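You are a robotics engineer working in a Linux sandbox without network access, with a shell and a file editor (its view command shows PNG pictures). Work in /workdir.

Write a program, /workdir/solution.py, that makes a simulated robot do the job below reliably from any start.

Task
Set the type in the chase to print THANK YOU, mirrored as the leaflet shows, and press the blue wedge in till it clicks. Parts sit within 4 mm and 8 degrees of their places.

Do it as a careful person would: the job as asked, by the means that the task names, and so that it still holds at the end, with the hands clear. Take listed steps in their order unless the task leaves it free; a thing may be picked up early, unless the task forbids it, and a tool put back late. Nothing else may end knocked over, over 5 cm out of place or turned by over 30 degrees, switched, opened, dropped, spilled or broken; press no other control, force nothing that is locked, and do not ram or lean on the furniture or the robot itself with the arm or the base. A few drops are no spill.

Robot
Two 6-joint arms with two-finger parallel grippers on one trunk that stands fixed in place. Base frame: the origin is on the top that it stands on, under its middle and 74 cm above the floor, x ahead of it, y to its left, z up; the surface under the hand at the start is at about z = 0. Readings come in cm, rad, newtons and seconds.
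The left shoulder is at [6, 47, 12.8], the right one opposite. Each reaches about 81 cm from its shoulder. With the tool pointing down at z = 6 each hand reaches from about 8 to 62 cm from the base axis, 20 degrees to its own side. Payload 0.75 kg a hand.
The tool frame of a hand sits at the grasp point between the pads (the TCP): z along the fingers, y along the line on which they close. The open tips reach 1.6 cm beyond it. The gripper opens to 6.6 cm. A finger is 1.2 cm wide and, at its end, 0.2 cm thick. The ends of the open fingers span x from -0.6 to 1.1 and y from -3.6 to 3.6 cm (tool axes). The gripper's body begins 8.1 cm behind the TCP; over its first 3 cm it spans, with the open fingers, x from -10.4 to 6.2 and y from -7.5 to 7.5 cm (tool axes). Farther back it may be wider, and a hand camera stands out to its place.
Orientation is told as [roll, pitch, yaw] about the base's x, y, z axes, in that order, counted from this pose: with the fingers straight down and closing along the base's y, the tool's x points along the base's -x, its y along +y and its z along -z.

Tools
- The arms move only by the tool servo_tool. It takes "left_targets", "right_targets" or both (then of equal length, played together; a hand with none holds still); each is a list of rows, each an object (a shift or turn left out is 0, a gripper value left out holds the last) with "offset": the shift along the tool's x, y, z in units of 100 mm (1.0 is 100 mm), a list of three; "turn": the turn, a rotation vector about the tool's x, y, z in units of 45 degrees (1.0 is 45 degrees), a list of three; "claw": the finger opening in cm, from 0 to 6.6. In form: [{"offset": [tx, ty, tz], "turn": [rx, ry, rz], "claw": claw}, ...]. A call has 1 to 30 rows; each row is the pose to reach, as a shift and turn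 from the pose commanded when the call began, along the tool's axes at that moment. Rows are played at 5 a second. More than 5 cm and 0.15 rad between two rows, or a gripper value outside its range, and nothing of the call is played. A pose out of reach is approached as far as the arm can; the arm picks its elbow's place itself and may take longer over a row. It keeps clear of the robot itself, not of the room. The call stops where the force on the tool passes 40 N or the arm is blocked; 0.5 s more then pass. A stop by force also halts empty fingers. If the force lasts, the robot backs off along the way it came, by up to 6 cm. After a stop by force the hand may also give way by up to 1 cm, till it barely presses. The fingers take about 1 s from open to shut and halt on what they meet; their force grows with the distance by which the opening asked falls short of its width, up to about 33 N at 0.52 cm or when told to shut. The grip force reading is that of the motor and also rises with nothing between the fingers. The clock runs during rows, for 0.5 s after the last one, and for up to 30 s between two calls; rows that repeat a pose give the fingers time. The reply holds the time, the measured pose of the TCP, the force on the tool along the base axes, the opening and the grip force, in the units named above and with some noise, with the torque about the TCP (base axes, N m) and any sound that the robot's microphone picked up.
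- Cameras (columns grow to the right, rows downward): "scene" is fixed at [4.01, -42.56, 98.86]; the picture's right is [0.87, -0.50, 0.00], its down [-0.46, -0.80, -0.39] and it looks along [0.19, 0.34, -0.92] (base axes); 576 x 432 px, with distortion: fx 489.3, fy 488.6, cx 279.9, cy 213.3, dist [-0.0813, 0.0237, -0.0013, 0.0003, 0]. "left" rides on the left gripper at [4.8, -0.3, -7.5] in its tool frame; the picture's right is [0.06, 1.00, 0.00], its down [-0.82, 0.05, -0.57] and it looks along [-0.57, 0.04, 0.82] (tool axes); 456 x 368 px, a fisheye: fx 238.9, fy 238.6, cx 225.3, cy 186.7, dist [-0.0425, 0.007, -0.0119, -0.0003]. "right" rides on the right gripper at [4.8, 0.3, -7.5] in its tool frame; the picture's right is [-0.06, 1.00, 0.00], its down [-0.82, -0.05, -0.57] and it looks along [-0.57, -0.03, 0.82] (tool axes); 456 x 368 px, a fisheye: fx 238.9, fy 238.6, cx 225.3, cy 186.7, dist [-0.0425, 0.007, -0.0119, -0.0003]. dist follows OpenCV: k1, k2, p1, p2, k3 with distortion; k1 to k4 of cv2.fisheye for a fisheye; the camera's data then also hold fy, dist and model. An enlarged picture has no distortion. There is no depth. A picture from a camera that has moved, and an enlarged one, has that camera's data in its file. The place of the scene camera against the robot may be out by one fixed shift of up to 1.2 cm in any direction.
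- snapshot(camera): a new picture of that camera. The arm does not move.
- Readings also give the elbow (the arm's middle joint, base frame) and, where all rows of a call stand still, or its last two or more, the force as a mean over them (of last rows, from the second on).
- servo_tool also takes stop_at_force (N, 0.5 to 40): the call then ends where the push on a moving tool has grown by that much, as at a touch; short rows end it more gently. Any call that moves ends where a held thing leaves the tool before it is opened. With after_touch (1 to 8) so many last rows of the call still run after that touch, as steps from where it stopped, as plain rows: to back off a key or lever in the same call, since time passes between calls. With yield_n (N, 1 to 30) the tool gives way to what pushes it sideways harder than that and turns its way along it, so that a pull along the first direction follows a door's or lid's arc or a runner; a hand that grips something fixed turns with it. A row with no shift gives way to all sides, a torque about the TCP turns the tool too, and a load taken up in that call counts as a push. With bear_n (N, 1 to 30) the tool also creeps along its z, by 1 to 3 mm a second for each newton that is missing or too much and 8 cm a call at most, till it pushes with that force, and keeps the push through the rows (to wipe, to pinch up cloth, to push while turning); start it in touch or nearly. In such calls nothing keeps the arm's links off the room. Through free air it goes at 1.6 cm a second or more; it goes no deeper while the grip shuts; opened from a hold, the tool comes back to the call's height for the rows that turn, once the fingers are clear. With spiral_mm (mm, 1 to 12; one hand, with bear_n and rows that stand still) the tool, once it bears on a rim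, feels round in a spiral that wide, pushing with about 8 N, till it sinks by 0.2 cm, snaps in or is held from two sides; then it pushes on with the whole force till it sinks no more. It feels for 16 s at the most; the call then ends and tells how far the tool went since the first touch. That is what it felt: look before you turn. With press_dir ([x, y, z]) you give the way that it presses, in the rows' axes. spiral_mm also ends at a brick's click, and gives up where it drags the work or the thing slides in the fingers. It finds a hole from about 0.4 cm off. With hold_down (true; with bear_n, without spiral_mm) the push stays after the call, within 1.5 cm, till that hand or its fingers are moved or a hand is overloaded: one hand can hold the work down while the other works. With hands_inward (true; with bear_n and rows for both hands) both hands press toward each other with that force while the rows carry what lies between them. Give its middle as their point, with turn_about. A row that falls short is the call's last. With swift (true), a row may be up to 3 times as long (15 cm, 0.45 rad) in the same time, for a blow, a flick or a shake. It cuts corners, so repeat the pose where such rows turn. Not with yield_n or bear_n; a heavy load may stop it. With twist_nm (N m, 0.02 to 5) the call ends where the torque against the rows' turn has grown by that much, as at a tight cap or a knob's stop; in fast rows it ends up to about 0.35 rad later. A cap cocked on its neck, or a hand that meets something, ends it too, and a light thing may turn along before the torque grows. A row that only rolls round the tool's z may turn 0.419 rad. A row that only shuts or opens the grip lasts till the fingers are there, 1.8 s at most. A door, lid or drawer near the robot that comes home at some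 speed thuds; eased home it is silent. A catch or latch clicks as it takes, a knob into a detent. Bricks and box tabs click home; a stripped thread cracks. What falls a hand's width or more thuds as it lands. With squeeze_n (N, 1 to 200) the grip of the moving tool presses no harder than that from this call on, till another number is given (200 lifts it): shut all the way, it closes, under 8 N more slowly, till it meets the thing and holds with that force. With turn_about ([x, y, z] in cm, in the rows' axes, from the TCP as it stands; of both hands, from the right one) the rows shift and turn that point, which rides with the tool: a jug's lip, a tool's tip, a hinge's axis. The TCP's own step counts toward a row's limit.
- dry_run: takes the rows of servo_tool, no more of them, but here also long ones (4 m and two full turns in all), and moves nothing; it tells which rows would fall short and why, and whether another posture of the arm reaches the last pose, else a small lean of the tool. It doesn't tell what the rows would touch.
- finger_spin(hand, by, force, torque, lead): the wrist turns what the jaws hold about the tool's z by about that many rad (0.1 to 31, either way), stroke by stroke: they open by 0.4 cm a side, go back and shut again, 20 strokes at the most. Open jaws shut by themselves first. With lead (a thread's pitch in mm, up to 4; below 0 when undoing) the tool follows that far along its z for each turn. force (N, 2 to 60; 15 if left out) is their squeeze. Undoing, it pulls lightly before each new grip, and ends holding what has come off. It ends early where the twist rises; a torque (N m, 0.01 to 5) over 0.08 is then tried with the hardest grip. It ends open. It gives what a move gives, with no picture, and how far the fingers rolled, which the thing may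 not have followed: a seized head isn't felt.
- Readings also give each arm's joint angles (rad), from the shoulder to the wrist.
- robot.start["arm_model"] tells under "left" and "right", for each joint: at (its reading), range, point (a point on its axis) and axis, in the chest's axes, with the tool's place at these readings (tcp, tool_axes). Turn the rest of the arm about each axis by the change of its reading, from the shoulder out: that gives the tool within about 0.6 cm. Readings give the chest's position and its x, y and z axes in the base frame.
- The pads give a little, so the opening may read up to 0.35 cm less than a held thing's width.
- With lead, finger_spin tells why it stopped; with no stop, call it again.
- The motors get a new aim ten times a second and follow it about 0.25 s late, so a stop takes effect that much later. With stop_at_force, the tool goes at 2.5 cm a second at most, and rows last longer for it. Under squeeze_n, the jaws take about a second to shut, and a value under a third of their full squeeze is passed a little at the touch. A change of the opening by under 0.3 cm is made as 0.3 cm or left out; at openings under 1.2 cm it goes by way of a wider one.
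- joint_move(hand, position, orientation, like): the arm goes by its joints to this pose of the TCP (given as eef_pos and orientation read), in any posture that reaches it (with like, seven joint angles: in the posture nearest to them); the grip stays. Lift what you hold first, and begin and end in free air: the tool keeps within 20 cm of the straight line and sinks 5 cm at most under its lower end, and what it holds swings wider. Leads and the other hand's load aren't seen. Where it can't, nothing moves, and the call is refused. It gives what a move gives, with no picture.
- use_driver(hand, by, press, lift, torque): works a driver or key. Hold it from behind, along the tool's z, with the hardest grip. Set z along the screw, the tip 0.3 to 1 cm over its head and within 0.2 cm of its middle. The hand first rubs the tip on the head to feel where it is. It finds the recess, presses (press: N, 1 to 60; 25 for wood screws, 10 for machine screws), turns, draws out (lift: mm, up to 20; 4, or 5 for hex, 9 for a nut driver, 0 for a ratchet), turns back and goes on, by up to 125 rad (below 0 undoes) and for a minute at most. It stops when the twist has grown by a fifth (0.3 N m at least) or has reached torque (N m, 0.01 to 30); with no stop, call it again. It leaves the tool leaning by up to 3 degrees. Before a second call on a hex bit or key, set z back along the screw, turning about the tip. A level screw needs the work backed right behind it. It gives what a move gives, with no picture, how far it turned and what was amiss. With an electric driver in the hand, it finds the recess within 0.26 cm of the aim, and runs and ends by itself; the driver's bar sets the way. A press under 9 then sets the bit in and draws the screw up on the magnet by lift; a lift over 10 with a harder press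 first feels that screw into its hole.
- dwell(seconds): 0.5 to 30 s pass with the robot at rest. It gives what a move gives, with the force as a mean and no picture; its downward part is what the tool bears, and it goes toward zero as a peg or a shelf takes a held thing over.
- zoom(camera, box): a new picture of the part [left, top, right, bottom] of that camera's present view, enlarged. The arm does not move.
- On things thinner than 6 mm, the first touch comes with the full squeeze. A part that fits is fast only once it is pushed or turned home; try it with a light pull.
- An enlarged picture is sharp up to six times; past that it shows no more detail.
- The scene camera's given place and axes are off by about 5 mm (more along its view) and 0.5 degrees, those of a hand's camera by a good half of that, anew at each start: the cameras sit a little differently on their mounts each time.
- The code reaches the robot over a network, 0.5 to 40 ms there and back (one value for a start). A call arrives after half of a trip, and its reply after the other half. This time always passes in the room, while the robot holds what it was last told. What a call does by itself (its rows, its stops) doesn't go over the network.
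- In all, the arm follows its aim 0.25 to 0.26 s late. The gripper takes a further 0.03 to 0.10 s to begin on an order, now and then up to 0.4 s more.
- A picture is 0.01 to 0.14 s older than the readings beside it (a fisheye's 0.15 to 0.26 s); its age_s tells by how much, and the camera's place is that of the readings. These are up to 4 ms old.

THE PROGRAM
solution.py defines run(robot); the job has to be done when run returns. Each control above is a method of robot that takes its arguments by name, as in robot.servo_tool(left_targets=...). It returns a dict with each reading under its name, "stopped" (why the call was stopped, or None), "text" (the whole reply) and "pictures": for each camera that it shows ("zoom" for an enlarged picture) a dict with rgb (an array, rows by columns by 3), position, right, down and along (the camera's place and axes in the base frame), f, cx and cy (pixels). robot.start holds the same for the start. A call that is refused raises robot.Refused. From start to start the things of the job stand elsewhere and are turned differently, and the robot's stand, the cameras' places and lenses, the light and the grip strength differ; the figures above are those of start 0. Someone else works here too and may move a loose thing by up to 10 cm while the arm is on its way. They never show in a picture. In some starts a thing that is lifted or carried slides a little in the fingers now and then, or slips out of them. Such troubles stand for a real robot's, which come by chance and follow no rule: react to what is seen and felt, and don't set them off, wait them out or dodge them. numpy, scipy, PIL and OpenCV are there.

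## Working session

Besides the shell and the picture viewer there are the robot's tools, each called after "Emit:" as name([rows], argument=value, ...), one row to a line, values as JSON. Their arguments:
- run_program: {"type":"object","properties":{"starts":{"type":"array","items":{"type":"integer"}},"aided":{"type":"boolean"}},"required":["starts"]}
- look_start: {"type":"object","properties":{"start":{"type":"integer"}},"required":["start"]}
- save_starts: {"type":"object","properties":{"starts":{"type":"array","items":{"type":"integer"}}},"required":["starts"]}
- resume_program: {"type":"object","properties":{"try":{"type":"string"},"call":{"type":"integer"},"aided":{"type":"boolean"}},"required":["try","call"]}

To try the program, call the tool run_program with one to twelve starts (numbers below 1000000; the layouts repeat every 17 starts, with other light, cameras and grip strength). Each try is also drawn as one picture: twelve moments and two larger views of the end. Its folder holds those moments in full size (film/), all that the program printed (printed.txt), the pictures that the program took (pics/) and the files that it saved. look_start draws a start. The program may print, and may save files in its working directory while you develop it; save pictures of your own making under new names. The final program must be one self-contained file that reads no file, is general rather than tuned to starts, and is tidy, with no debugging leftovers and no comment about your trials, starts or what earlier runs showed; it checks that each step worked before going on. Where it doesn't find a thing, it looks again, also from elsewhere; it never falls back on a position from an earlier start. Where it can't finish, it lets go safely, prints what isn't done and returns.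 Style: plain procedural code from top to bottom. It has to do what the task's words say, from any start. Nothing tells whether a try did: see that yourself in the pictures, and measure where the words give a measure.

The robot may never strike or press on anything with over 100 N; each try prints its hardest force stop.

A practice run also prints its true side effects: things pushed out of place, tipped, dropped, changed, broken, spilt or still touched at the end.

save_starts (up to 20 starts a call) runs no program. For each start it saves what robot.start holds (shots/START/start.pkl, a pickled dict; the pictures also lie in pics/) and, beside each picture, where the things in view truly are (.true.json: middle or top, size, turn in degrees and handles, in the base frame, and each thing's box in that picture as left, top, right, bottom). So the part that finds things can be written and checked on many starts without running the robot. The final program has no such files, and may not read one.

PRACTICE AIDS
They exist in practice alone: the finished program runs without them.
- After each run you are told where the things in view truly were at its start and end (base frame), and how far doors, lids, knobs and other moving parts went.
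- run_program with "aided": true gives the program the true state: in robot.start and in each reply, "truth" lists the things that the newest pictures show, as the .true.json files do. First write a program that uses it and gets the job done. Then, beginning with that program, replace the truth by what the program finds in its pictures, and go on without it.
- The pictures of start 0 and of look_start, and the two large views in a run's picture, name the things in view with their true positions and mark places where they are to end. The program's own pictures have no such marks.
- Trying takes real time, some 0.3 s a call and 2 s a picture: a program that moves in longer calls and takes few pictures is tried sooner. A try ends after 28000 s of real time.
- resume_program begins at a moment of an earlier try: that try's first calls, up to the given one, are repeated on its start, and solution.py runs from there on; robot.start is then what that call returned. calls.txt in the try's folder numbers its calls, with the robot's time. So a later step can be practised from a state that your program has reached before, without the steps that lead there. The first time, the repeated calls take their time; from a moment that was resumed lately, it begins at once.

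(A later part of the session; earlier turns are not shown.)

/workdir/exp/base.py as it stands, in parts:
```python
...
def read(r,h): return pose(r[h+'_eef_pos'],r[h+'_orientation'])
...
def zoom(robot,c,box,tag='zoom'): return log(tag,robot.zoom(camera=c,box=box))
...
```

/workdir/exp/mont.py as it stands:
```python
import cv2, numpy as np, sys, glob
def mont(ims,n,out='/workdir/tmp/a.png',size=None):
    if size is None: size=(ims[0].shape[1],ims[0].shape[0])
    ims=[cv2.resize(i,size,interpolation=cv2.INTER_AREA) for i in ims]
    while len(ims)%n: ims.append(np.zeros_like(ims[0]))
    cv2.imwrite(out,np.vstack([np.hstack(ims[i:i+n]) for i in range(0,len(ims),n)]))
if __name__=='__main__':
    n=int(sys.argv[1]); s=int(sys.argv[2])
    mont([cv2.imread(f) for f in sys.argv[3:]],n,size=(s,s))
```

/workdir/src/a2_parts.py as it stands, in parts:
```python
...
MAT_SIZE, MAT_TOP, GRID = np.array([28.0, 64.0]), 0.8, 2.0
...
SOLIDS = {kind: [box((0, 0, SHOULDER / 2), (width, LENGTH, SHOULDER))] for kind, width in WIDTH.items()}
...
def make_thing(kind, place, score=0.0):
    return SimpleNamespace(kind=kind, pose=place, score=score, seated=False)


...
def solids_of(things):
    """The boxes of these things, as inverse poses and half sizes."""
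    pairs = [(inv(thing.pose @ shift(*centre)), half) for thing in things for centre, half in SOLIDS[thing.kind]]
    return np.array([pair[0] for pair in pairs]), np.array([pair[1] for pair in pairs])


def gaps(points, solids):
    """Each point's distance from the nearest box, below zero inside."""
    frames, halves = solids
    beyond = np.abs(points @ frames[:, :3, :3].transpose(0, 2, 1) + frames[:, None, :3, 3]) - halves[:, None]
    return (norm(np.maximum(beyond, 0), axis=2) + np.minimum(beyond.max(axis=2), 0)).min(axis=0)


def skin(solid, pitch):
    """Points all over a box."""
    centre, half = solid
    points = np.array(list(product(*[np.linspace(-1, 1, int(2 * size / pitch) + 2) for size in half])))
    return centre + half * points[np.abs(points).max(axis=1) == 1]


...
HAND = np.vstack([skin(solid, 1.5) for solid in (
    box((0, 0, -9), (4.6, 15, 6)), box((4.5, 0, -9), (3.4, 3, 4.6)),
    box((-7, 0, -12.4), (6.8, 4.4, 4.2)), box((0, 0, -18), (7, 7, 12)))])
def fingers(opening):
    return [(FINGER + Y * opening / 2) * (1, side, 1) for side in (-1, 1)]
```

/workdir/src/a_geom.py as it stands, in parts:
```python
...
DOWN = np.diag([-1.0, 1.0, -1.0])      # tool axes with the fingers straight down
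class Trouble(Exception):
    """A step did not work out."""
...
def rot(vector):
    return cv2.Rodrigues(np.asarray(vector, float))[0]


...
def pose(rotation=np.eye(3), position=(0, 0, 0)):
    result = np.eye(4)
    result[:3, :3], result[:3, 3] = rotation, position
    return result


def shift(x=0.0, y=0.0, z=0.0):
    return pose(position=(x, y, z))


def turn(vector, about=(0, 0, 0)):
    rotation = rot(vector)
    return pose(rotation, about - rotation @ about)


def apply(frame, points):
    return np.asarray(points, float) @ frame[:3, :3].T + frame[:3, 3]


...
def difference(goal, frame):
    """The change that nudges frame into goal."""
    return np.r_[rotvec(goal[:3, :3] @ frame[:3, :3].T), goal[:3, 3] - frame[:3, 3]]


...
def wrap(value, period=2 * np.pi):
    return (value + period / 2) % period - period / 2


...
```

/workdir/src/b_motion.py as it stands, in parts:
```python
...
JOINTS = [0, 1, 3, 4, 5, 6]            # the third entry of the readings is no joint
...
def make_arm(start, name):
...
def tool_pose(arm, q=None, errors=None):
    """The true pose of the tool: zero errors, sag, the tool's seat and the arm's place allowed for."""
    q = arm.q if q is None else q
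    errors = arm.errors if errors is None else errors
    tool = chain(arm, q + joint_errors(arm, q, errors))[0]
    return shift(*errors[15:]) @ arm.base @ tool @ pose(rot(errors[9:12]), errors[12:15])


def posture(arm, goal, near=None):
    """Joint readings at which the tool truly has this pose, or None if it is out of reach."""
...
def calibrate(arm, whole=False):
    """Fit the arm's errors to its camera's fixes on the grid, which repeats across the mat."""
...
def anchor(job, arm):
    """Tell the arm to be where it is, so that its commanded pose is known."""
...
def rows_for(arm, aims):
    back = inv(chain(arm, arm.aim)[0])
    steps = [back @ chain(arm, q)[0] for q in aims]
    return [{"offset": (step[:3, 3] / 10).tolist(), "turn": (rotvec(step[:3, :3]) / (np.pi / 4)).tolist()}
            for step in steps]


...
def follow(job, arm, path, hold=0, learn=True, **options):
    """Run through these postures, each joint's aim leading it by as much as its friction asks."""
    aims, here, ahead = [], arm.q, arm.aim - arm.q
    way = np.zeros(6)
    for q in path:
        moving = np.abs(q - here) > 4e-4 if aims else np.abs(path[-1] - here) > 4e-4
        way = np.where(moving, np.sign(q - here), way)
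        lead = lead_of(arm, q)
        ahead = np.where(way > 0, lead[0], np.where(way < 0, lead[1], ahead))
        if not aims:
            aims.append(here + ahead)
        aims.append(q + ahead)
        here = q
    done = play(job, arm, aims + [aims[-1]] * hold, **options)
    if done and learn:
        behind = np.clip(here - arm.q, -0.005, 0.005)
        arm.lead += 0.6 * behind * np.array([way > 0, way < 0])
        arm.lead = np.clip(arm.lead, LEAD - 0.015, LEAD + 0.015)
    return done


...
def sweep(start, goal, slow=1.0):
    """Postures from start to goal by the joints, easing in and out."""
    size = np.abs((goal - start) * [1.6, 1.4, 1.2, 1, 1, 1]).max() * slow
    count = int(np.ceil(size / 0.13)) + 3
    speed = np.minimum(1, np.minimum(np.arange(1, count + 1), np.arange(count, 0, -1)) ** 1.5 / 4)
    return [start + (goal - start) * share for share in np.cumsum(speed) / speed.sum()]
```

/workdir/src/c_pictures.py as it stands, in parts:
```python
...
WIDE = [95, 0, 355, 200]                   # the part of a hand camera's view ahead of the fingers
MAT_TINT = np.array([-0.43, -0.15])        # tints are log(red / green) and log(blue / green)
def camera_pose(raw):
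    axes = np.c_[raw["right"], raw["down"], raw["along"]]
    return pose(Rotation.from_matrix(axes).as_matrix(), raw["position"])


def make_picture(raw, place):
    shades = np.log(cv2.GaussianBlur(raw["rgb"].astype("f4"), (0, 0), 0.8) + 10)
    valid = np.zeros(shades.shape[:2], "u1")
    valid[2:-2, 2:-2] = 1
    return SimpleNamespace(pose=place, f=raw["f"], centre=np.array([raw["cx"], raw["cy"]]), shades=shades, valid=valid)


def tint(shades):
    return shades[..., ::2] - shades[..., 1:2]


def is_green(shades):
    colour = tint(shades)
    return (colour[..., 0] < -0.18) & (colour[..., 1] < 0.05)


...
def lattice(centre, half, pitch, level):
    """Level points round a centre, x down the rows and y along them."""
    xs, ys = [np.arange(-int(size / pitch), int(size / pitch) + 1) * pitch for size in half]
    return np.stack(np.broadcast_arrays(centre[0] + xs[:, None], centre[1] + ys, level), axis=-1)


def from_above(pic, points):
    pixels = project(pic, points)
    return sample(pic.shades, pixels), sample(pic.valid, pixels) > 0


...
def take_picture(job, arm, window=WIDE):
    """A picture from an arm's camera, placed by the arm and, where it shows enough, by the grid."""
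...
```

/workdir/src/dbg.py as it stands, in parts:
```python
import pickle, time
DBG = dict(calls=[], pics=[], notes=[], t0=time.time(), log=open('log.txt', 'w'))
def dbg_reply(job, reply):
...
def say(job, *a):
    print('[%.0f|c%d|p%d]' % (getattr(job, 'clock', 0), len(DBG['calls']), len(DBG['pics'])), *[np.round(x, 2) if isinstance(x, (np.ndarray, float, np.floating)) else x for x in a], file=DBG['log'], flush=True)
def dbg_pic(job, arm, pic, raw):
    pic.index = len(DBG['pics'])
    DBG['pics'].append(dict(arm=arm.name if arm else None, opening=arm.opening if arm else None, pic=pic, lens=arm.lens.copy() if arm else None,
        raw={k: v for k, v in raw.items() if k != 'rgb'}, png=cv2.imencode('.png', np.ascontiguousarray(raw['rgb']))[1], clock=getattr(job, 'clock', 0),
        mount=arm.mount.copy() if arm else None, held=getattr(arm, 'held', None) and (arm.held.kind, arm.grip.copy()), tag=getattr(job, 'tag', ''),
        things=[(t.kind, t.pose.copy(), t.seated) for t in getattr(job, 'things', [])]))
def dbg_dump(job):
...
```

```bash
cd /workdir; cat > src/d_ways.py <<'EOF'


# ---------------------------------------------------------------- ways through the room

def obstacles(job, *ignored):
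    return solids_of([thing for thing in job.fixtures + job.things if all(thing is not other for other in ignored)])


def room(points, tool, solids):
    """The least distance of these points of the tool from the boxes and the table."""
    points = apply(tool, points)
    return min(gaps(points, solids).min(), points[:, 2].min())


def free_room(arm, tool, solids):
    ends = fingers(arm.opening)
    if arm.held:
        ends += [apply(arm.grip, skin(solid, 1.5)) for solid in SOLIDS[arm.held.kind]]
    return room(np.vstack(ends + [HAND]), tool, solids)


def plan_way(job, arm, goal):
    """Postures that lead to the posture goal clear of everything, or None."""
    solids = obstacles(job, arm.held)
    ends = tool_pose(arm), tool_pose(arm, goal)
    margin = min([1.2] + [free_room(arm, end, solids) - 0.1 for end in ends])
    for rise, draw in ((0, 0), (3, 0), (6, 0.3), (10, 0.8)):
        stops = [arm.q, arm.q, goal, goal]
        for i, end in enumerate(ends if rise else ()):
            inward = draw * (job.mat.pose[0, 3] - end[0, 3])
            stops[i + 1] = posture(arm, shift(inward, 0, rise) @ end, stops[i + 1])
        if all(stop is not None for stop in stops):
            path = [q for a, b in zip(stops, stops[1:]) if a is not b for q in sweep(a, b, 1.4 if arm.held else 1)]
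            if all(free_room(arm, tool_pose(arm, q), solids) > margin for q in path):
                return path
    return None


def allowed(job, arm, path):
    """Whether the robot itself lets the arm run through these postures."""
    rows = rows_for(arm, path[::-1][::len(path) // 28 + 1][::-1])
    text = job.robot.dry_run(**{arm.name + "_targets": rows})["text"]
    if "fall short" in text: say(job, "dry run", text[:200])  # dbg
    return "fall short" not in text


def park(job, arm):
    if not arm.parked:
        aside = arm.points[1] * (1, 1, 0) + (20, 7 * np.sign(arm.points[1, 1]), 24)
        path = plan_way(job, arm, posture(arm, pose(DOWN, aside)))
        if path is None or not follow(job, arm, path):
            raise Trouble("the %s arm cannot get out of the way" % arm.name)
        arm.parked = True


def travel(job, arm, goal, beyond=()):
    """Go to a posture, the other arm standing aside. False if it, or those beyond it, cannot be had."""
    for other in job.arms:
        if other is not arm:
            park(job, other)
    path = plan_way(job, arm, goal)
    if path is None or not allowed(job, arm, path + list(beyond)):
        return False
    arm.parked = False
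    if not follow(job, arm, path, hold=1):
        raise Trouble("the %s arm was stopped on its way" % arm.name)
    return True


def effort(arm, q):
    return np.abs((q - arm.q) * [1.6, 1.4, 1.2, 1, 1, 0.6]).max() + 2 * arm.parked


def window_on(arm, point, radius):
    """The part of the fisheye picture that shows a ball round a point."""
    local = apply(inv(tool_pose(arm) @ arm.mount), point)
    off_axis = np.arctan2(norm(local[:2]), local[2])
    half = min(110, 240 * radius / norm(local))
    centre = np.clip((226, 186) + 236 * off_axis * local[:2] / norm(local[:2]), half, (456 - half, 368 - half))
    return np.round(np.r_[centre - half, centre + half]).astype(int).tolist()


def look(job, target, distance, slant=(0, 0), radius=None, arms=None, spin=None):
    """Aim a hand camera down at a point, its sight slanted so much along x and y, and take a picture."""
    solids = obstacles(job)
    for stretch in (0, 0.25, 0.5, 0.8):
        options = []
        for arm, yaw, ahead in product(arms or job.arms, np.arange(12) * np.pi / 6, (0.03, 0.3) if radius else (0.03,)):
            outward = target[:2] - arm.points[1, :2]
            sight = np.r_[slant + stretch * outward / norm(outward) * np.sign(norm(outward) - 30), -1]
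            sight /= norm(sight)
            rotation = rot(Z * yaw) @ DOWN
            own = rotation @ (-np.sin(ahead), 0, np.cos(ahead))
            rotation = rot(np.cross(own, sight) / np.sinc(np.arccos(min(1, own @ sight)) / np.pi)) @ rotation
            tool = pose(rotation, target - distance * sight - rotation @ arm.mount[:3, 3])
            q = posture(arm, tool)
            if q is not None and free_room(arm, tool, solids) > (1.5 if arm.calibrated else 3):
                wish = 0 if spin is None else 3 * abs(wrap(yaw - spin))
                options.append((effort(arm, q) + wish + 2 * np.arccos(min(1, -rotation[2, 2])), arm, q))
        for _, arm, q in sorted(options, key=lambda option: option[0])[:4]:
            if travel(job, arm, q):
                return take_picture(job, arm, window_on(arm, target, radius) if radius else WIDE)
    say(job, "no view of", target, slant)  # dbg
    return None
EOF
cat > src/f_survey.py <<'EOF'


# ---------------------------------------------------------------- the first look round

def mat_fit(pics, centre, reach, pitch):
    """The place near centre, in steps of pitch, at which the mat's outline fits the green best."""
    points = lattice(centre, MAT_SIZE / 2 + reach, 0.5, MAT_TOP)
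    votes = np.zeros(points.shape[:2], "f4")
    for pic in pics:
        shades, valid = from_above(pic, points)
        votes += valid * (is_green(shades) - 1.0 * (tint(shades)[..., 0] > 0.07))
    outline = np.ones((2 * MAT_SIZE + 1).astype(int), "f4")
    fits = cv2.matchTemplate(np.clip(votes, -1, 1), outline, cv2.TM_CCORR)[::int(2 * pitch), ::int(2 * pitch)]
    return centre - reach + pitch * np.array(np.unravel_index(fits.argmax(), fits.shape))


def find_mat(job):
    for arm in job.arms:
        park(job, arm)
    height, width = job.robot.start["pictures"]["scene"]["rgb"].shape[:2]
    raw = job.robot.zoom(camera="scene", box=[0, 0, width, height])["pictures"]["zoom"]
    pic = make_picture(raw, camera_pose(raw))
    dbg_pic(job, None, pic, raw)  # dbg
    job.mat.pose = shift(*mat_fit([pic], np.array([32.0, 0.0]), np.array([22, 40]), 0.5))
    job.leaflet.pose = job.mat.pose @ shift(MAT_SIZE[0] / 2 + 3) @ turn(-Z * np.pi / 2) @ turn(-X * LEAFLET_LEAN)
    job.fixtures += [job.mat, job.leaflet]


LEAFLET_LEAN = 0.47


def learn_arm(job, arm):
    """Look at the mat from many sides and work out the arm's errors and its camera's colour cast."""
    centre, side = job.mat.pose[:2, 3], np.sign(arm.points[1, 1])
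    end = centre[1] + side * (MAT_SIZE[1] / 2 - 7)
    inner = side * min(side * end - 4, max(side * centre[1], abs(arm.points[1, 1]) - 46))
    pics = []
    for i in range(20):
        if i >= 9 and len(arm.fixes) >= 8:
            break
        target = np.array([centre[0] + 5 * np.cos(2.1 * i) - 1, inner + (end - inner) * (i % 9) / 8, MAT_TOP])
        slant = (0.1, 0.6, 0.35)[i % 3] * np.array([np.cos(2.4 * i), np.sin(2.4 * i)])
        pics.append(look(job, target, (22, 25, 27)[i % 3], slant, arms=[arm], spin=1.1 * i - 2))
    pics = [pic for pic in pics if pic]
    if len(arm.fixes) < 5:
        raise Trouble("the %s camera does not make out the mat" % arm.name)
    calibrate(arm, whole=True)
    arm.cast = np.median(np.vstack([tint(pic.shades)[is_green(pic.shades)] for pic in pics]), axis=0) - MAT_TINT
    for pic in pics:
        pic.shades[..., ::2] -= arm.cast.astype("f4")
        pic.pose = tool_pose(arm, pic.q) @ arm.mount
    offset = centre - mat_fit(pics, centre, np.array([6, 6]), GRID)
    arm.errors[15:] += offset
    for pic in pics:
        pic.pose = shift(*offset) @ pic.pose
    arm.calibrated = True
    say(job, arm.name, len(arm.fixes), "of", len(pics), "errors", arm.errors[:12] * 57.3, arm.errors[12:], "cast", arm.cast, "offset", offset)  # dbg
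    return pics


def survey(job):
    """Pictures from above of the mat and the table round it."""
    pics = []
    spots = lattice(job.mat.pose[:2, 3], (15, 33), 1, 2)[1::14, 1::16]
    spots[:, 1::2] = spots[::-1, 1::2]
    spots = spots.transpose(1, 0, 2).reshape(-1, 3)
    for arm in job.arms:
        if not arm.calibrated:
            pics += learn_arm(job, arm)
        side = np.sign(arm.points[1, 1])
        own = [spot for spot in spots[::int(side)] if (spot[1] > 0) == (side > 0)]
        pics += [look(job, spot, 23, arms=[arm], spin=np.pi * (spot[0] > job.mat.pose[0, 3] + 5)) for spot in own]
    return [pic for pic in pics if pic]
EOF
cat > exp/t_survey.py <<'EOF'


def start_job(robot):
    job = SimpleNamespace(robot=robot, heard=0, things=[], mat=make_thing("mat", shift(30)), leaflet=make_thing("leaflet", shift(60)))
    job.arms = [make_arm(robot.start, name) for name in ("left", "right")]
    job.fixtures = [make_thing("trunk", shift())] + [make_thing("stand", shift(*arm.points[0, :2])) for arm in job.arms]
    for arm in job.arms:
        anchor(job, arm)
    return job


def run(robot):
    job = start_job(robot)
    try:
        find_mat(job)
        say(job, 'mat', job.mat.pose[:2, 3])
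        job.pics = survey(job)
    finally:
        dbg_dump(job)
EOF
cat > build.sh <<'EOF'
#!/bin/bash
# usage: build.sh main.py   (debug build)
cd /workdir
cat src/a_geom.py src/a2_parts.py src/b_motion.py src/c_pictures.py src/d_ways.py $(ls src/e*.py src/f*.py src/g*.py src/h*.py 2>/dev/null) src/dbg.py > tmp/lib.py
cat tmp/lib.py "$@" > solution.py
python3 -m pyflakes solution.py 2>/dev/null | head; python3 -c "import ast;ast.parse(open('/workdir/solution.py').read())"
EOF
chmod +x build.sh
python3 - <<'EOF'
s=open('/workdir/src/b_motion.py').read()
old=s[s.index("    aims, here, ahead = [], arm.q, arm.aim - arm.q"):s.index("        way = np.where(moving")]
new='''    aims, here, ahead = [], arm.q, arm.aim - arm.q
    way = np.zeros(6)
    still = np.abs(path - here).max(axis=0) < 1.2e-3
    for q in np.where(still, here, path):
        moving = np.abs(q - here) > 2e-4
'''
s=s.replace(old,new)
open('/workdir/src/b_motion.py','w').write(s)
EOF
./build.sh exp/t_survey.py; sed -n '/^def follow/,/^def line/p' src/b_motion.py
```

```text
def follow(job, arm, path, hold=0, learn=True, **options):
    """Run through these postures, each joint's aim leading it by as much as its friction asks."""
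    aims, here, ahead = [], arm.q, arm.aim - arm.q
    way = np.zeros(6)
    still = np.abs(path - here).max(axis=0) < 1.2e-3
    for q in np.where(still, here, path):
        moving = np.abs(q - here) > 2e-4
        way = np.where(moving, np.sign(q - here), way)
        lead = lead_of(arm, q)
        ahead = np.where(way > 0, lead[0], np.where(way < 0, lead[1], ahead))
        if not aims:
            aims.append(here + ahead)
        aims.append(q + ahead)
        here = q
    done = play(job, arm, aims + [aims[-1]] * hold, **options)
    if done and learn:
        behind = np.clip(here - arm.q, -0.005, 0.005)
        arm.lead += 0.6 * behind * np.array([way > 0, way < 0])
        arm.lead = np.clip(arm.lead, LEAD - 0.015, LEAD + 0.015)
    return done


def line(arm, goal, step=1.0):
```

Emit:
run_program(starts=[0,4], aided=true)

```text
start 0: the program ran to its end; ended at 164 s after 149 calls; force stops 0; side effects: none; picture: runs/010_start0/film.png
truly, at the start (base frame, cm): letter t type block middle [29.5, 12.3, 2.0], turned 176.0 degrees; letter h type block middle [30.7, -48.4, 2.0], turned -157.0 degrees; letter a type block middle [42.0, -49.3, 2.0], turned -153.0 degrees; letter n type block middle [34.2, 6.2, 2.0], turned -92.0 degrees; letter k type block middle [17.6, -10.9, 1.7], turned -68.0 degrees; heart type block middle [49.3, -43.0, 1.2], turned 112.0 degrees; letter y type block middle [17.7, 9.9, 1.7], turned -90.0 degrees; letter o type block middle [27.9, 6.1, 2.0], turned 138.0 degrees; letter u type block middle [41.8, 5.9, 2.0], turned -4.0 degrees; heart type block middle [19.2, -21.7, 2.0], turned 90.0 degrees; walnut spacing bar middle [36.9, -36.5, 1.6], turned -107.0 degrees; blue locking wedge middle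 [42.3, -38.0, 2.4], turned -92.0 degrees; steel chase middle [29.3, -18.0, 1.6], turned -90.0 degrees; type project board middle [32.5, -18.0, 0.4], turned -90.0 degrees; letter l type block middle [29.2, -31.5, 2.0], turned -176.0 degrees; type setting leaflet middle [60.6, -19.2, 13.3], turned -93.0 degrees
truly, at the end (base frame, cm): letter t type block middle [29.5, 12.3, 2.0], turned 176.0 degrees; letter h type block middle [30.7, -48.4, 2.0], turned -157.0 degrees; letter a type block middle [42.0, -49.3, 2.0], turned -153.0 degrees; letter n type block middle [34.2, 6.2, 2.0], turned -92.0 degrees; letter k type block middle [17.6, -10.9, 1.7], turned -68.0 degrees; heart type block middle [49.3, -43.0, 1.2], turned 112.0 degrees; letter y type block middle [17.7, 9.9, 1.7], turned -90.0 degrees; letter o type block middle [27.9, 6.1, 2.0], turned 138.0 degrees; letter u type block middle [41.8, 5.9, 2.0], turned -4.0 degrees; heart type block middle [19.2, -21.7, 2.0], turned 90.0 degrees; walnut spacing bar middle [36.9, -36.5, 1.6], turned -107.0 degrees; blue locking wedge middle [42.3, -38.0, 2.4], turned -92.0 degrees; letter e type block middle [23.0, -43.9, 2.0], turned 1.0 degrees; letter l type block middle [29.2, -31.5, 2.0], turned -176.0 degrees; steel chase middle [29.3, -18.0, 1.6], turned -90.0 degrees; type project board middle [32.5, -18.0, 0.4], turned -90.0 degrees
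real time 161 cpu 8

start 4: the program ran to its end; ended at 168 s after 137 calls; force stops 0; side effects: none; picture: runs/010_start4/film.png
truly, at the start (base frame, cm): letter t type block middle [13.3, 26.6, 2.0], turned 21.0 degrees; letter h type block middle [6.7, -31.8, 1.2], turned -20.0 degrees; letter a type block middle [33.9, -23.5, 2.0], turned 11.0 degrees; letter n type block middle [21.8, 19.6, 2.0], turned 27.0 degrees; letter k type block middle [25.4, -27.9, 2.0], turned -73.0 degrees; heart type block middle [5.9, -18.9, 1.2], turned 70.0 degrees; letter y type block middle [7.9, 26.7, 1.8], turned 59.0 degrees; letter o type block middle [16.2, 33.3, 2.0], turned 99.0 degrees; letter u type block middle [7.1, -10.7, 1.6], turned -80.0 degrees; heart type block middle [25.2, 28.9, 2.0], turned 165.0 degrees; walnut spacing bar middle [28.3, -3.1, 1.6], turned -93.0 degrees; blue locking wedge middle [37.0, -2.4, 1.1], turned -91.0 degrees; letter e type block middle [13.0, -23.9, 2.0], turned 1.0 degrees
truly, at the end (base frame, cm): letter t type block middle [13.3, 26.6, 2.0], turned 21.0 degrees; letter h type block middle [6.7, -31.8, 1.2], turned -20.0 degrees; letter a type block middle [33.9, -23.5, 2.0], turned 11.0 degrees; letter n type block middle [21.8, 19.6, 2.0], turned 27.0 degrees; letter k type block middle [25.4, -27.9, 2.0], turned -73.0 degrees; heart type block middle [5.9, -18.9, 1.2], turned 70.0 degrees; letter y type block middle [7.9, 26.7, 1.8], turned 59.0 degrees; letter o type block middle [16.2, 33.3, 2.0], turned 99.0 degrees; letter u type block middle [7.1, -10.7, 1.6], turned -80.0 degrees; heart type block middle [25.2, 28.9, 2.0], turned 165.0 degrees; walnut spacing bar middle [28.3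, -3.1, 1.6], turned -93.0 degrees; blue locking wedge middle [37.0, -2.4, 1.1], turned -91.0 degrees; letter e type block middle [13.0, -23.9, 2.0], turned 1.0 degrees; letter l type block middle [19.2, -11.5, 2.0], turned -176.0 degrees; steel chase middle [19.3, 2.0, 1.6], turned -90.0 degrees; type project board middle [22.5, 2.0, 0.4], turned -90.0 degrees
real time 157 cpu 8
```

```bash
cd /workdir; export OMP_NUM_THREADS=1 OPENBLAS_NUM_THREADS=1; cat > exp/off.py <<'EOF'
import sys, pickle, os, time
os.chdir('/workdir/tmp')
src=open('/workdir/tmp/lib.py').read().replace("open('log.txt', 'w')","sys.stdout")
exec(compile(src,'/workdir/tmp/lib.py','exec'))
os.chdir('/workdir')
sys.path.insert(0,'/workdir/exp')
from mont import mont
def load(run):
    import glob
    L=pickle.load(open(glob.glob('/workdir/runs/%s*/log.pkl'%run)[0],'rb'))
    pics=[]
    for p in L['pics']:
        rgb=cv2.imdecode(p['png'],1)
        pic=make_picture(dict(p['raw'],rgb=rgb),np.eye(4))
        vars(pic).update(p['attrs']); pic.valid=cv2.imdecode(p['valid'],0); pic.shades-=p['cast']; pic.rgb=rgb; pic.info=p
        pics.append(pic)
    job=SimpleNamespace(**L['job'])
    return L,job,pics
def bgr(pic): return np.ascontiguousarray(pic.rgb[...,::-1])
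EOF
cat runs/010_start0/log.txt runs/010_start4/log.txt; cat > tmp/t.py <<'EOF'
exec(open('/workdir/exp/off.py').read())
for r in ('010_start0','010_start4'):
    L,job,pics=load(r)
    for arm in job.arms:
        print(arm.name,arm.errors[:12]*57.3,arm.errors[12:], arm.lead*1000)
        M=[]
        for p in pics:
            if p.info['arm']==arm.name:
                if p.seen is not None:
                    d=difference(p.seen,tool_pose(arm,p.q)@arm.mount); d[3:5]=wrap(d[3:5],2); M.append(d*[57,57,57,10,10,10])
                else: print('  nofix',p.index,getattr(p,'grid',None))
        M=np.array(M); print(len(M),'rms',np.sqrt((M**2).mean(0)),'max',np.abs(M).max(0))
L,job,pics=load('010_start0')
ims=[]
for p in pics[1:]:
    b=bgr(p); b[p.valid==0]//=2; b[p.valid==0,0]+=100; ims.append(b)
mont(ims,8,size=(200,200))
EOF
python3 tmp/t.py
```

```text
[10|c4|p1] mat [ 33.  -17.5]
[20|c6|p2] dry run left hand would fall short: row 26 (row 26: joint 6 at its end (1 is at the shoulder); short by 0.2 cm and 1.798 rad; another posture of the arm reaches the last pose)
[37|c11|p6] dry run left hand would fall short: row 13, 14, 15, 16, 17, 18, 19, 20 (row 13: joint 6 at its end (1 is at the shoulder); short by 0.5 cm and 2.88 rad; another posture of the arm reaches the last pose)
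[37|c11|p6] dry run left hand would fall short: row 12, 13, 14, 15, 16 (row 12: joint 6 at its end (1 is at the shoulder); short by 0.6 cm and 3.107 rad; another posture of the arm reaches the last pose)
[37|c11|p6] dry run left hand would fall short: row 12, 13, 14 (row 12: joint 6 at its end (1 is at the shoulder); short by 0.7 cm and 3.019 rad; another posture of the arm reaches the last pose)
[37|c11|p6] dry run left hand would fall short: row 13, 14, 15, 16, 17, 18, 19, 20, 21, 22 (row 13: joint 6 at its end (1 is at the shoulder); short by 0.5 cm and 2.88 rad; another posture of the arm reaches the last pos
[37|c11|p6] dry run left hand would fall short: row 12, 13, 14, 15, 16, 17, 18, 19 (row 12: joint 6 at its end (1 is at the shoulder); short by 0.5 cm and 2.967 rad; another posture of the arm reaches the last pose)
[37|c11|p6] dry run left hand would fall short: row 12, 13, 14, 15 (row 12: joint 6 at its end (1 is at the shoulder); short by 0.6 cm and 2.793 rad; another posture of the arm reaches the last pose)
[37|c11|p6] dry run left hand would fall short: row 23, 24, 25, 26, 27 (row 23: joint 6 at its end (1 is at the shoulder); short by 0.4 cm and 2.967 rad; another posture of the arm reaches the last pose)
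[37|c11|p6] dry run left hand would fall short: row 12, 13, 14, 15, 16, 17, 18, 19, 20, 21 (row 12: joint 6 at its end (1 is at the shoulder); short by 0.4 cm and 2.932 rad; another posture of the arm reaches the last po
[37|c11|p6] dry run left hand would fall short: row 12, 13, 14, 15, 16 (row 12: joint 6 at its end (1 is at the shoulder); short by 0.6 cm and 2.635 rad; another posture of the arm reaches the last pose)
[37|c11|p6] dry run left hand would fall short: row 12, 13, 14, 15, 16, 17, 18 (row 12: joint 6 at its end (1 is at the shoulder); short by 0.5 cm and 2.74 rad; another posture of the arm reaches the last pose)
[37|c11|p6] dry run left hand would fall short: row 11, 12, 13, 14 (row 11: joint 6 at its end (1 is at the shoulder); short by 0.7 cm and 2.775 rad; another posture of the arm reaches the last pose)
[37|c11|p6] dry run left hand would fall short: row 22, 23, 24, 25, 26 (row 22: joint 6 at its end (1 is at the shoulder); short by 0.4 cm and 2.88 rad; another posture of the arm reaches the last pose)
[37|c11|p6] dry run left hand would fall short: row 10, 11, 12, 13, 14 (row 10: joint 6 at its end (1 is at the shoulder); short by 0.9 cm and 2.688 rad; another posture of the arm reaches the last pose)
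[37|c11|p6] dry run left hand would fall short: row 10, 11, 12, 13, 14, 15 (row 10: joint 6 at its end (1 is at the shoulder); short by 0.7 cm and 2.618 rad; another posture of the arm reaches the last pose)
[37|c11|p6] dry run left hand would fall short: row 19, 20, 21, 22, 23, 24, 25 (row 19: joint 6 at its end (1 is at the shoulder); short by 0.5 cm and 2.827 rad; another posture of the arm reaches the last pose)
[37|c11|p6] dry run left hand would fall short: row 11, 12, 13, 14, 15, 16, 17 (row 11: joint 6 at its end (1 is at the shoulder); short by 0.6 cm and 2.374 rad; another posture of the arm reaches the last pose)
[37|c11|p6] no view of [29.62  5.06  0.8 ] [ 0.3  -0.19]
[37|c11|p6] dry run left hand would fall short: row 13, 14, 15, 16, 17, 18, 19 (row 13: joint 5 at its end (1 is at the shoulder); short by 0.6 cm and 4.765 rad; another posture of the arm reaches the last pose)
[37|c11|p6] dry run left hand would fall short: row 13, 14, 15, 16, 17, 18, 19, 20, 21 (row 13: joint 6 at its end (1 is at the shoulder); short by 0.2 cm and 2.932 rad; another posture of the arm reaches the last pose)
[51|c14|p9] left 8 of 8 errors [ 0.51  0.1   0.31 -0.93 -2.44  1.2   0.13  0.01  0.1   0.28  0.05 -0.03] [ 0.14  0.17 -0.29 -0.15  0.6 ] cast [0.09 0.03] offset [0. 0.]
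[102|c28|p18] dry run right hand would fall short: row 11, 12, 13, 14, 15, 16, 17, 18 (row 11: joint 6 at its end (1 is at the shoulder); short by 0.7 cm and 2.95 rad; another posture of the arm reaches the last pose)
[102|c28|p18] dry run right hand would fall short: row 12, 13, 14, 15, 16, 17, 18, 19, 20 (row 12: joint 6 at its end (1 is at the shoulder); short by 0.6 cm and 2.67 rad; another posture of the arm reaches the last pose)
[102|c28|p18] dry run right hand would fall short: row 11, 12, 13, 14, 15, 16 (row 11: joint 6 at its end (1 is at the shoulder); short by 1.0 cm and 2.95 rad; another posture of the arm reaches the last pose)
[102|c28|p18] dry run right hand would fall short: row 20, 21, 22, 23, 24, 25, 26, 27 (row 20: joint 6 at its end (1 is at the shoulder); short by 0.7 cm and 3.037 rad; another posture of the arm reaches the last pose)
[102|c28|p18] dry run right hand would fall short: row 11, 12, 13, 14, 15, 16, 17 (row 11: joint 6 at its end (1 is at the shoulder); short by 0.8 cm and 2.688 rad; another posture of the arm reaches the last pose)
[102|c28|p18] dry run right hand would fall short: row 10, 11, 12, 13, 14, 15 (row 10: joint 6 at its end (1 is at the shoulder); short by 0.9 cm and 2.95 rad; another posture of the arm reaches the last pose)
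[102|c28|p18] dry run right hand would fall short: row 11, 12, 13, 14, 15, 16, 17, 18, 19 (row 11: joint 6 at its end (1 is at the shoulder); short by 0.5 cm and 2.688 rad; another posture of the arm reaches the last pose)
[102|c28|p18] dry run right hand would fall short: row 19, 20, 21, 22, 23, 24, 25, 26 (row 19: joint 6 at its end (1 is at the shoulder); short by 0.6 cm and 3.037 rad; another posture of the arm reaches the last pose)
[102|c28|p18] dry run right hand would fall short: row 10, 11, 12, 13, 14, 15, 16 (row 10: joint 6 at its end (1 is at the shoulder); short by 0.8 cm and 2.688 rad; another posture of the arm reaches the last pose)
[102|c28|p18] dry run right hand would fall short: row 10, 11, 12, 13, 14, 15, 16, 17, 18 (row 10: joint 6 at its end (1 is at the shoulder); short by 0.5 cm and 2.723 rad; another posture of the arm reaches the last pose)
[102|c28|p18] dry run right hand would fall short: row 10, 11, 12, 13, 14 (row 10: joint 6 at its end (1 is at the shoulder); short by 0.9 cm and 2.67 rad; another posture of the arm reaches the last pose)
[102|c28|p18] dry run right hand would fall short: row 19, 20, 21, 22, 23, 24, 25 (row 19: joint 6 at its end (1 is at the shoulder); short by 0.7 cm and 2.845 rad; another posture of the arm reaches the last pose)
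[102|c28|p18] dry run right hand would fall short: row 9, 10, 11, 12, 13, 14 (row 9: joint 6 at its end (1 is at the shoulder); short by 0.8 cm and 2.461 rad; another posture of the arm reaches the last pose)
[102|c28|p18] dry run right hand would fall short: row 17, 18, 19, 20, 21, 22, 23, 24, 25 (row 17: joint 6 at its end (1 is at the shoulder); short by 0.5 cm and 2.653 rad; another posture of the arm reaches the last pose)
[102|c28|p18] dry run right hand would fall short: row 17, 18, 19, 20, 21, 22, 23 (row 17: joint 6 at its end (1 is at the shoulder); short by 0.7 cm and 2.775 rad; another posture of the arm reaches the last pose)
[102|c28|p18] dry run right hand would fall short: row 17, 18, 19, 20 (row 17: joint 6 at its end (1 is at the shoulder); short by 0.8 cm and 2.793 rad; another posture of the arm reaches the last pose)
[102|c28|p18] no view of [ 37.   -36.25   0.8 ] [-0.03  0.1 ]
[102|c28|p18] dry run right hand would fall short: row 13, 14, 15, 16 (row 13: joint 6 at its end (1 is at the shoulder); short by 0.7 cm and 2.758 rad; another posture of the arm reaches the last pose)
[102|c28|p18] dry run right hand would fall short: row 23, 24, 25, 26, 27 (row 23: joint 6 at its end (1 is at the shoulder); short by 0.5 cm and 2.985 rad; another posture of the arm reaches the last pose)
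[102|c28|p18] dry run right hand would fall short: row 13, 14, 15, 16, 17, 18 (row 13: joint 6 at its end (1 is at the shoulder); short by 0.7 cm and 2.74 rad; another posture of the arm reaches the last pose)
[118|c31|p20] right 8 of 8 errors [ 0.6   0.35 -0.61 -1.57  2.15  2.46 -0.   -0.36  0.23 -0.17 -0.22  0.06] [ 0.02 -0.05 -0.25  1.08  0.5 ] cast [0.11 0.02] offset [2. 0.]
[125|c33|p22] dry run right hand would fall short: row 14, 15, 16 (row 14: joint 6 at its end (1 is at the shoulder); short by 0.1 cm and 1.274 rad; another posture of the arm reaches the last pose)
[125|c33|p22] dry run right hand would fall short: row 14 (row 14: joint 6 at its end (1 is at the shoulder); short by 0.2 cm and 1.431 rad; another posture of the arm reaches the last pose)
[129|c34|p23] dry run right hand would fall short: row 14, 15, 16, 17, 18, 19, 20, 21, 22, 23 (row 14: joint 6 at its end (1 is at the shoulder); short by 0.1 cm and 2.845 rad; another posture of the arm reaches the last p
[6|c4|p1] mat [22.5  2.5]
[32|c11|p6] dry run left hand would fall short: row 11, 12, 13, 14, 15, 16 (row 11: joint 6 at its end (1 is at the shoulder); short by 0.6 cm and 2.932 rad; another posture of the arm reaches the last pose)
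[32|c11|p6] dry run left hand would fall short: row 12, 13, 14, 15, 16, 17, 18 (row 12: joint 6 at its end (1 is at the shoulder); short by 0.5 cm and 2.705 rad; another posture of the arm reaches the last pose)
[32|c11|p6] dry run left hand would fall short: row 11, 12, 13, 14 (row 11: joint 6 at its end (1 is at the shoulder); short by 0.6 cm and 2.827 rad; another posture of the arm reaches the last pose)
[32|c11|p6] dry run left hand would fall short: row 21, 22, 23, 24, 25 (row 21: joint 6 at its end (1 is at the shoulder); short by 0.4 cm and 2.985 rad; another posture of the arm reaches the last pose)
[32|c11|p6] dry run left hand would fall short: row 11, 12, 13, 14, 15 (row 11: joint 6 at its end (1 is at the shoulder); short by 0.5 cm and 2.67 rad; another posture of the arm reaches the last pose)
[32|c11|p6] dry run left hand would fall short: row 11, 12, 13, 14, 15, 16, 17 (row 11: joint 6 at its end (1 is at the shoulder); short by 0.5 cm and 2.775 rad; another posture of the arm reaches the last pose)
[32|c11|p6] dry run left hand would fall short: row 19, 20, 21, 22, 23, 24, 25, 26 (row 19: joint 6 at its end (1 is at the shoulder); short by 0.4 cm and 2.967 rad; another posture of the arm reaches the last pose)
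[32|c11|p6] dry run left hand would fall short: row 19, 20, 21, 22, 23 (row 19: joint 6 at its end (1 is at the shoulder); short by 0.4 cm and 2.915 rad; another posture of the arm reaches the last pose)
[32|c11|p6] dry run left hand would fall short: row 18, 19, 20, 21, 22, 23, 24, 25, 26, 27 (row 18: joint 6 at its end (1 is at the shoulder); short by 0.3 cm and 2.88 rad; another posture of the arm reaches the last pos
[32|c11|p6] dry run left hand would fall short: row 10, 11, 12, 13, 14, 15 (row 10: joint 6 at its end (1 is at the shoulder); short by 0.4 cm and 2.583 rad; another posture of the arm reaches the last pose)
[32|c11|p6] dry run left hand would fall short: row 18, 19, 20, 21, 22, 23, 24 (row 18: joint 6 at its end (1 is at the shoulder); short by 0.3 cm and 2.81 rad; another posture of the arm reaches the last pose)
[32|c11|p6] dry run left hand would fall short: row 18, 19, 20, 21, 22 (row 18: joint 6 at its end (1 is at the shoulder); short by 0.4 cm and 2.827 rad; another posture of the arm reaches the last pose)
[32|c11|p6] dry run left hand would fall short: row 16, 17, 18, 19, 20, 21, 22 (row 16: joint 6 at its end (1 is at the shoulder); short by 0.3 cm and 2.775 rad; another posture of the arm reaches the last pose)
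[32|c11|p6] dry run left hand would fall short: row 16, 17, 18, 19 (row 16: joint 6 at its end (1 is at the shoulder); short by 0.4 cm and 2.513 rad; another posture of the arm reaches the last pose)
[32|c11|p6] dry run left hand would fall short: row 16, 17 (row 16: joint 6 at its end (1 is at the shoulder); short by 0.3 cm and 2.496 rad; another posture of the arm reaches the last pose)
[55|c17|p10] left 9 of 9 errors [ 0.61 -0.42  0.93 -1.75  1.41  2.   -0.07  0.33 -0.07 -0.04 -0.18 -0.05] [-0.47  0.17  0.11  0.82  0.33] cast [ 0.1 -0. ] offset [0. 0.]
[61|c19|p12] dry run left hand would fall short: row 14 (row 14: joint 6 at its end (1 is at the shoulder); short by 0.1 cm and 1.1 rad; another posture of the arm reaches the last pose)
[61|c19|p12] dry run left hand would fall short: row 15, 16, 17 (row 15: joint 6 at its end (1 is at the shoulder); short by 0.2 cm and 0.89 rad; another posture of the arm reaches the last pose)
[65|c20|p13] dry run left hand would fall short: row 14, 15, 16, 17, 18, 19, 20 (row 14: joint 6 at its end (1 is at the shoulder); short by 0.3 cm and 2.269 rad; another posture of the arm reaches the last pose)
[99|c29|p19] dry run right hand would fall short: row 17, 18, 19, 20, 21, 22, 23 (row 17: joint 6 at its end (1 is at the shoulder); short by 0.6 cm and 0.873 rad; another posture of the arm reaches the last pose)
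[123|c36|p24] dry run right hand would fall short: row 16 (row 16: joint 6 at its end (1 is at the shoulder); short by 0.1 cm and 0.803 rad; another posture of the arm reaches the last pose)
[141|c41|p28] right 9 of 9 errors [ 1.62 -0.58  0.32 -4.75 -0.27 -2.23 -0.21  0.19 -0.14 -0.31 -0.01 -0.05] [-0.08  0.16 -0.19  0.09  0.95] cast [0.04 0.04] offset [0. 2.]
[148|c43|p30] dry run right hand would fall short: row 14 (row 14: joint 6 at its end (1 is at the shoulder); short by 0.1 cm and 1.012 rad; another posture of the arm reaches the last pose)
left [ 0.45  0.2   0.1  -0.9  -2.39  1.17  0.15 -0.05  0.04  0.3   0.02 -0.03] [ 0.14  0.17 -0.27 -0.2   0.61] [[  2.96  -1.59   1.49   3.29  -0.08   3.55]
 [ -5.3  -28.44  -9.35  -2.74  -5.55  -3.92]]
11 rms [0.1  0.09 0.07 0.5  0.39 0.35] max [0.22 0.22 0.12 0.9  0.74 0.68]
right [ 0.64  0.41 -0.67 -1.56  2.18  2.44  0.02 -0.34  0.36 -0.12 -0.27  0.05] [ 0.02 -0.04 -0.23  1.1   0.48] [[ -0.42   1.69  -1.18   2.17   3.86   2.48]
 [ -0.65 -24.16 -15.85  -0.93  -1.22  -3.22]]
20 rms [0.2  0.16 0.11 0.54 0.36 0.7 ] max [0.39 0.39 0.26 1.39 0.86 1.28]
left [ 0.56 -0.52  1.08 -1.73  1.43  1.94 -0.1   0.4  -0.14  0.03 -0.17 -0.04] [-0.48  0.17  0.12  0.84  0.3 ] [[  0.98  -2.88   0.76   1.37   2.65   4.85]
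 [ -4.26 -25.12 -11.48  -0.27  -3.66  -4.77]]
18 rms [0.14 0.1  0.05 0.54 0.6  0.4 ] max [0.35 0.25 0.11 1.1  1.36 1.2 ]
right [ 1.6  -0.49  0.21 -4.79 -0.21 -2.28 -0.17  0.12 -0.17 -0.32 -0.   -0.05] [-0.07  0.17 -0.18  0.07  0.96] [[  1.32  -1.62   4.13   1.19   2.02   3.44]
 [ -1.33 -27.44 -13.09  -0.63  -6.32  -2.95]]
15 rms [0.21 0.09 0.09 0.34 0.46 0.62] max [0.49 0.15 0.19 0.76 0.89 1.37]
```

View /workdir/tmp/a.png

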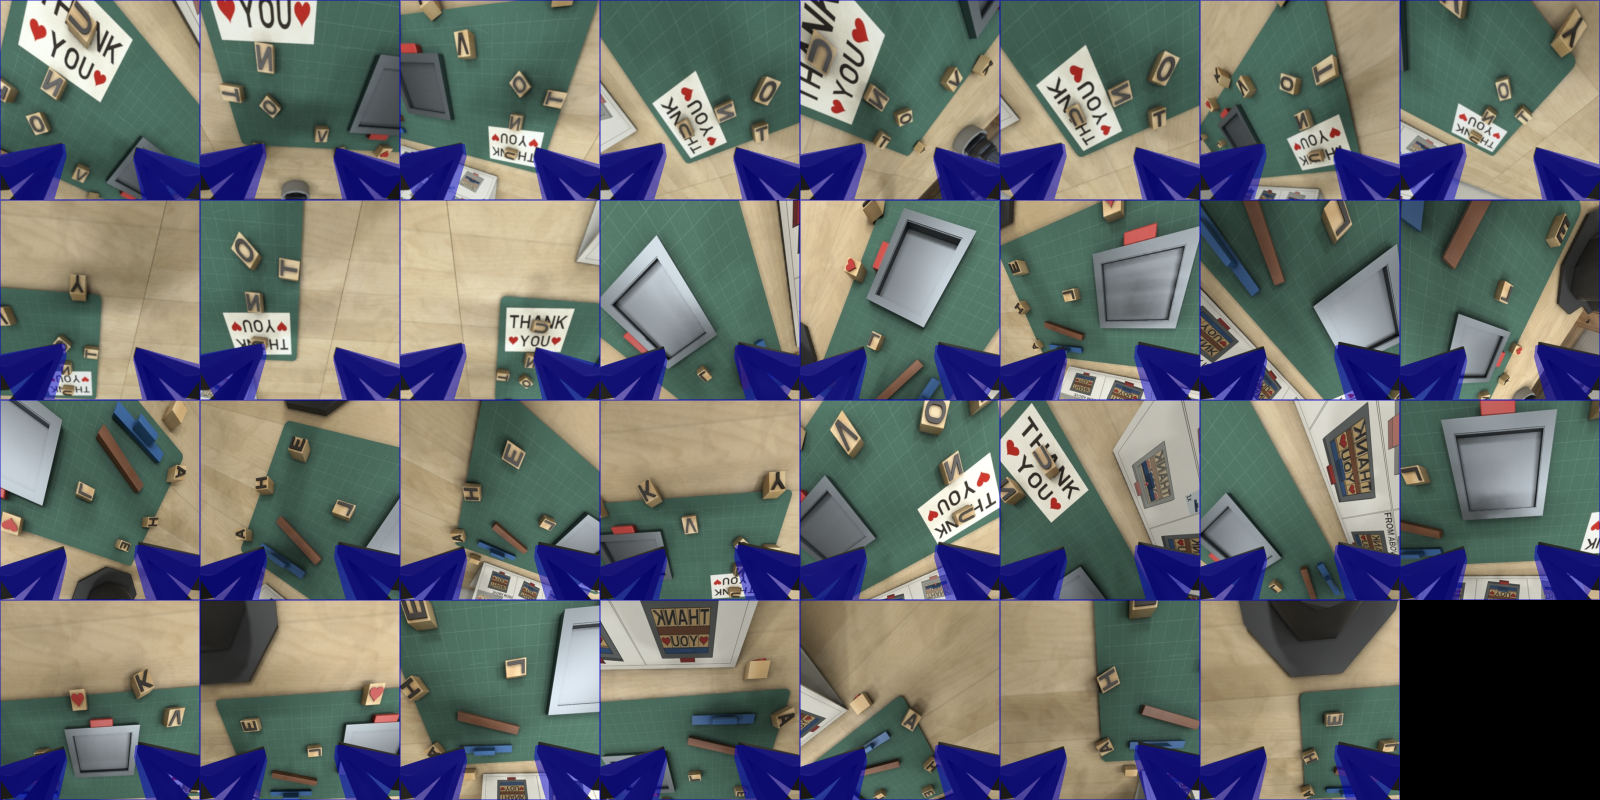

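```bash
cd /workdir; export OMP_NUM_THREADS=1 OPENBLAS_NUM_THREADS=1; cat > tmp/t.py <<'EOF'
exec(open('/workdir/exp/off.py').read())
from scipy.optimize import least_squares
sets=[]
for r in ('010_start0','010_start4'):
    L,job,pics=load(r)
    for arm in job.arms:
        D=[]
        calls=L['calls']; clocks=np.array([c['clock'] for c in calls])
        for p in pics:
            if p.info['arm']==arm.name and p.seen is not None:
                i=np.nonzero(clocks==p.info['clock'])[0][0]
                q1=np.array(calls[i][arm.name+'_joint angles'])[JOINTS]; q0=np.array(calls[i-1][arm.name+'_joint angles'])[JOINTS]
                D.append((p.q,p.seen,np.sign(q1-q0),p.q-q1,p.grid))
        sets.append((arm,D))
        print(np.abs(np.array([d[3] for d in D])).max(0)*1000)
def fit(arm,D,ext,n,prior):
    spread=np.r_[[0.04]*6,[0.01]*3,[0.006]*3,[0.2]*3,50,50,[prior]*n]
    def miss(x,DD):
        M=np.array([difference(s,tool_pose(arm,q+ext(q,sg,x[17:]),x[:17])@arm.mount) for q,s,sg,_,_ in DD]); M[:,3:5]=wrap(M[:,3:5],2); return M
    out=[]
    for k in range(4):
        tr=[d for i,d in enumerate(D) if i%4!=k]; te=D[k::4]
        x=least_squares(lambda x:np.r_[(miss(x,tr)/([.002]*3+[.05]*3)).ravel(),x/spread],np.r_[arm.errors,np.zeros(n)],x_scale=spread.clip(0,1)).x
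        out.append(miss(x,te))
    M=np.vstack(out); return np.sqrt((M**2).mean(0))*[57,57,57,10,10,10],x[17:]*1000
for name,ext,n,pr in (('base',lambda q,s,x:0,0,1),('backlash',lambda q,s,x:s*x,6,.003),('scale',lambda q,s,x:(q-[0,0,1.6,0,1.3,0])*x,6,.005),('sin',lambda q,s,x:np.sin(q)*x[:6]+np.cos(q)*x[6:],12,.005),('sin2',lambda q,s,x:np.sin(2*q)*x[:6]+np.cos(2*q)*x[6:],12,.003)):
    for arm,D in sets: print(name,arm.name,*fit(arm,D,ext,n,pr))
EOF
python3 tmp/t.py
```

```text
[ 1.98  6.89 12.71  2.11  7.62  5.15]
[2.44 3.32 4.26 2.79 2.34 2.89]
[4.02 4.27 2.96 3.45 3.16 5.45]
[3.08 2.68 3.26 1.78 1.9  2.03]
base left [0.12 0.1  0.07 0.8  0.66 0.45] []
base right [0.24 0.18 0.11 0.65 0.47 0.79] []
base left [0.17 0.13 0.06 0.7  0.7  0.58] []
base right [0.24 0.13 0.11 0.5  0.6  0.69] []
backlash left [0.16 0.16 0.06 0.75 0.63 0.31] [ 0.59 -0.39 -1.   -0.05 -0.92 -0.78]
backlash right [0.24 0.21 0.11 0.63 0.48 0.88] [-0.6  -1.04 -0.4   0.18  0.44 -0.53]
backlash left [0.17 0.15 0.06 0.77 0.72 0.59] [-0.42 -1.19 -0.66  0.23 -0.33 -0.07]
backlash right [0.22 0.14 0.11 0.46 0.66 0.65] [ 0.46 -0.72  0.75 -1.07  0.42  0.52]
scale left [0.14 0.13 0.08 0.86 0.6  0.46] [ 1.9  -0.07 -0.48 -0.65  0.44 -0.3 ]
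scale right [0.23 0.2  0.13 0.67 0.54 0.83] [-1.55 -2.79  0.19  5.05  7.02 -0.03]
scale left [0.16 0.15 0.05 0.66 0.76 0.63] [-1.43  1.75  0.81 -2.43 -0.44 -0.04]
scale right [0.23 0.14 0.1  0.51 0.62 0.67] [-2.03  4.39  3.41 -3.69 -1.86 -0.05]
sin left [0.14 0.13 0.1  0.84 0.6  0.46] [ 0.28 -0.1   1.06 -0.42 -1.18 -0.4  -2.09 -0.13  0.58  0.59 -0.69 -0.06]
sin right [0.22 0.21 0.12 0.67 0.52 0.86] [-4.16 -2.88 -3.47  5.19  2.04 -0.5  -3.44 -1.16  0.04 -2.4  -6.28 -0.03]
sin left [0.16 0.15 0.06 0.64 0.78 0.63] [-0.66  3.12  1.17 -2.53  0.   -0.53  1.48  1.55 -1.09 -2.41  0.24  0.06]
sin right [0.23 0.14 0.11 0.51 0.63 0.69] [-0.76  5.06  1.88 -3.75 -1.25 -0.03  1.94  0.41 -3.84 -1.29  1.53  0.5 ]
sin2 left [0.14 0.13 0.07 0.85 0.62 0.43] [-1.5  -0.38  1.12  0.08 -0.34  0.2  -1.02 -0.29 -0.6   0.79  0.92 -0.87]
sin2 right [0.23 0.21 0.11 0.69 0.51 0.9 ] [-2.19 -0.83  0.56  2.56 -2.91  0.1  -0.43  0.11  1.55 -2.14 -1.92 -0.05]
sin2 left [0.16 0.15 0.06 0.63 0.78 0.74] [ 0.41  3.   -1.02 -1.29  0.05 -0.1   0.89  1.45  0.14 -2.08 -0.06  0.43]
sin2 right [0.23 0.14 0.11 0.52 0.68 0.71] [ 0.54  2.75 -2.44 -2.03  0.79  0.25  1.24 -0.12 -0.66 -0.46  1.35  0.44]
```

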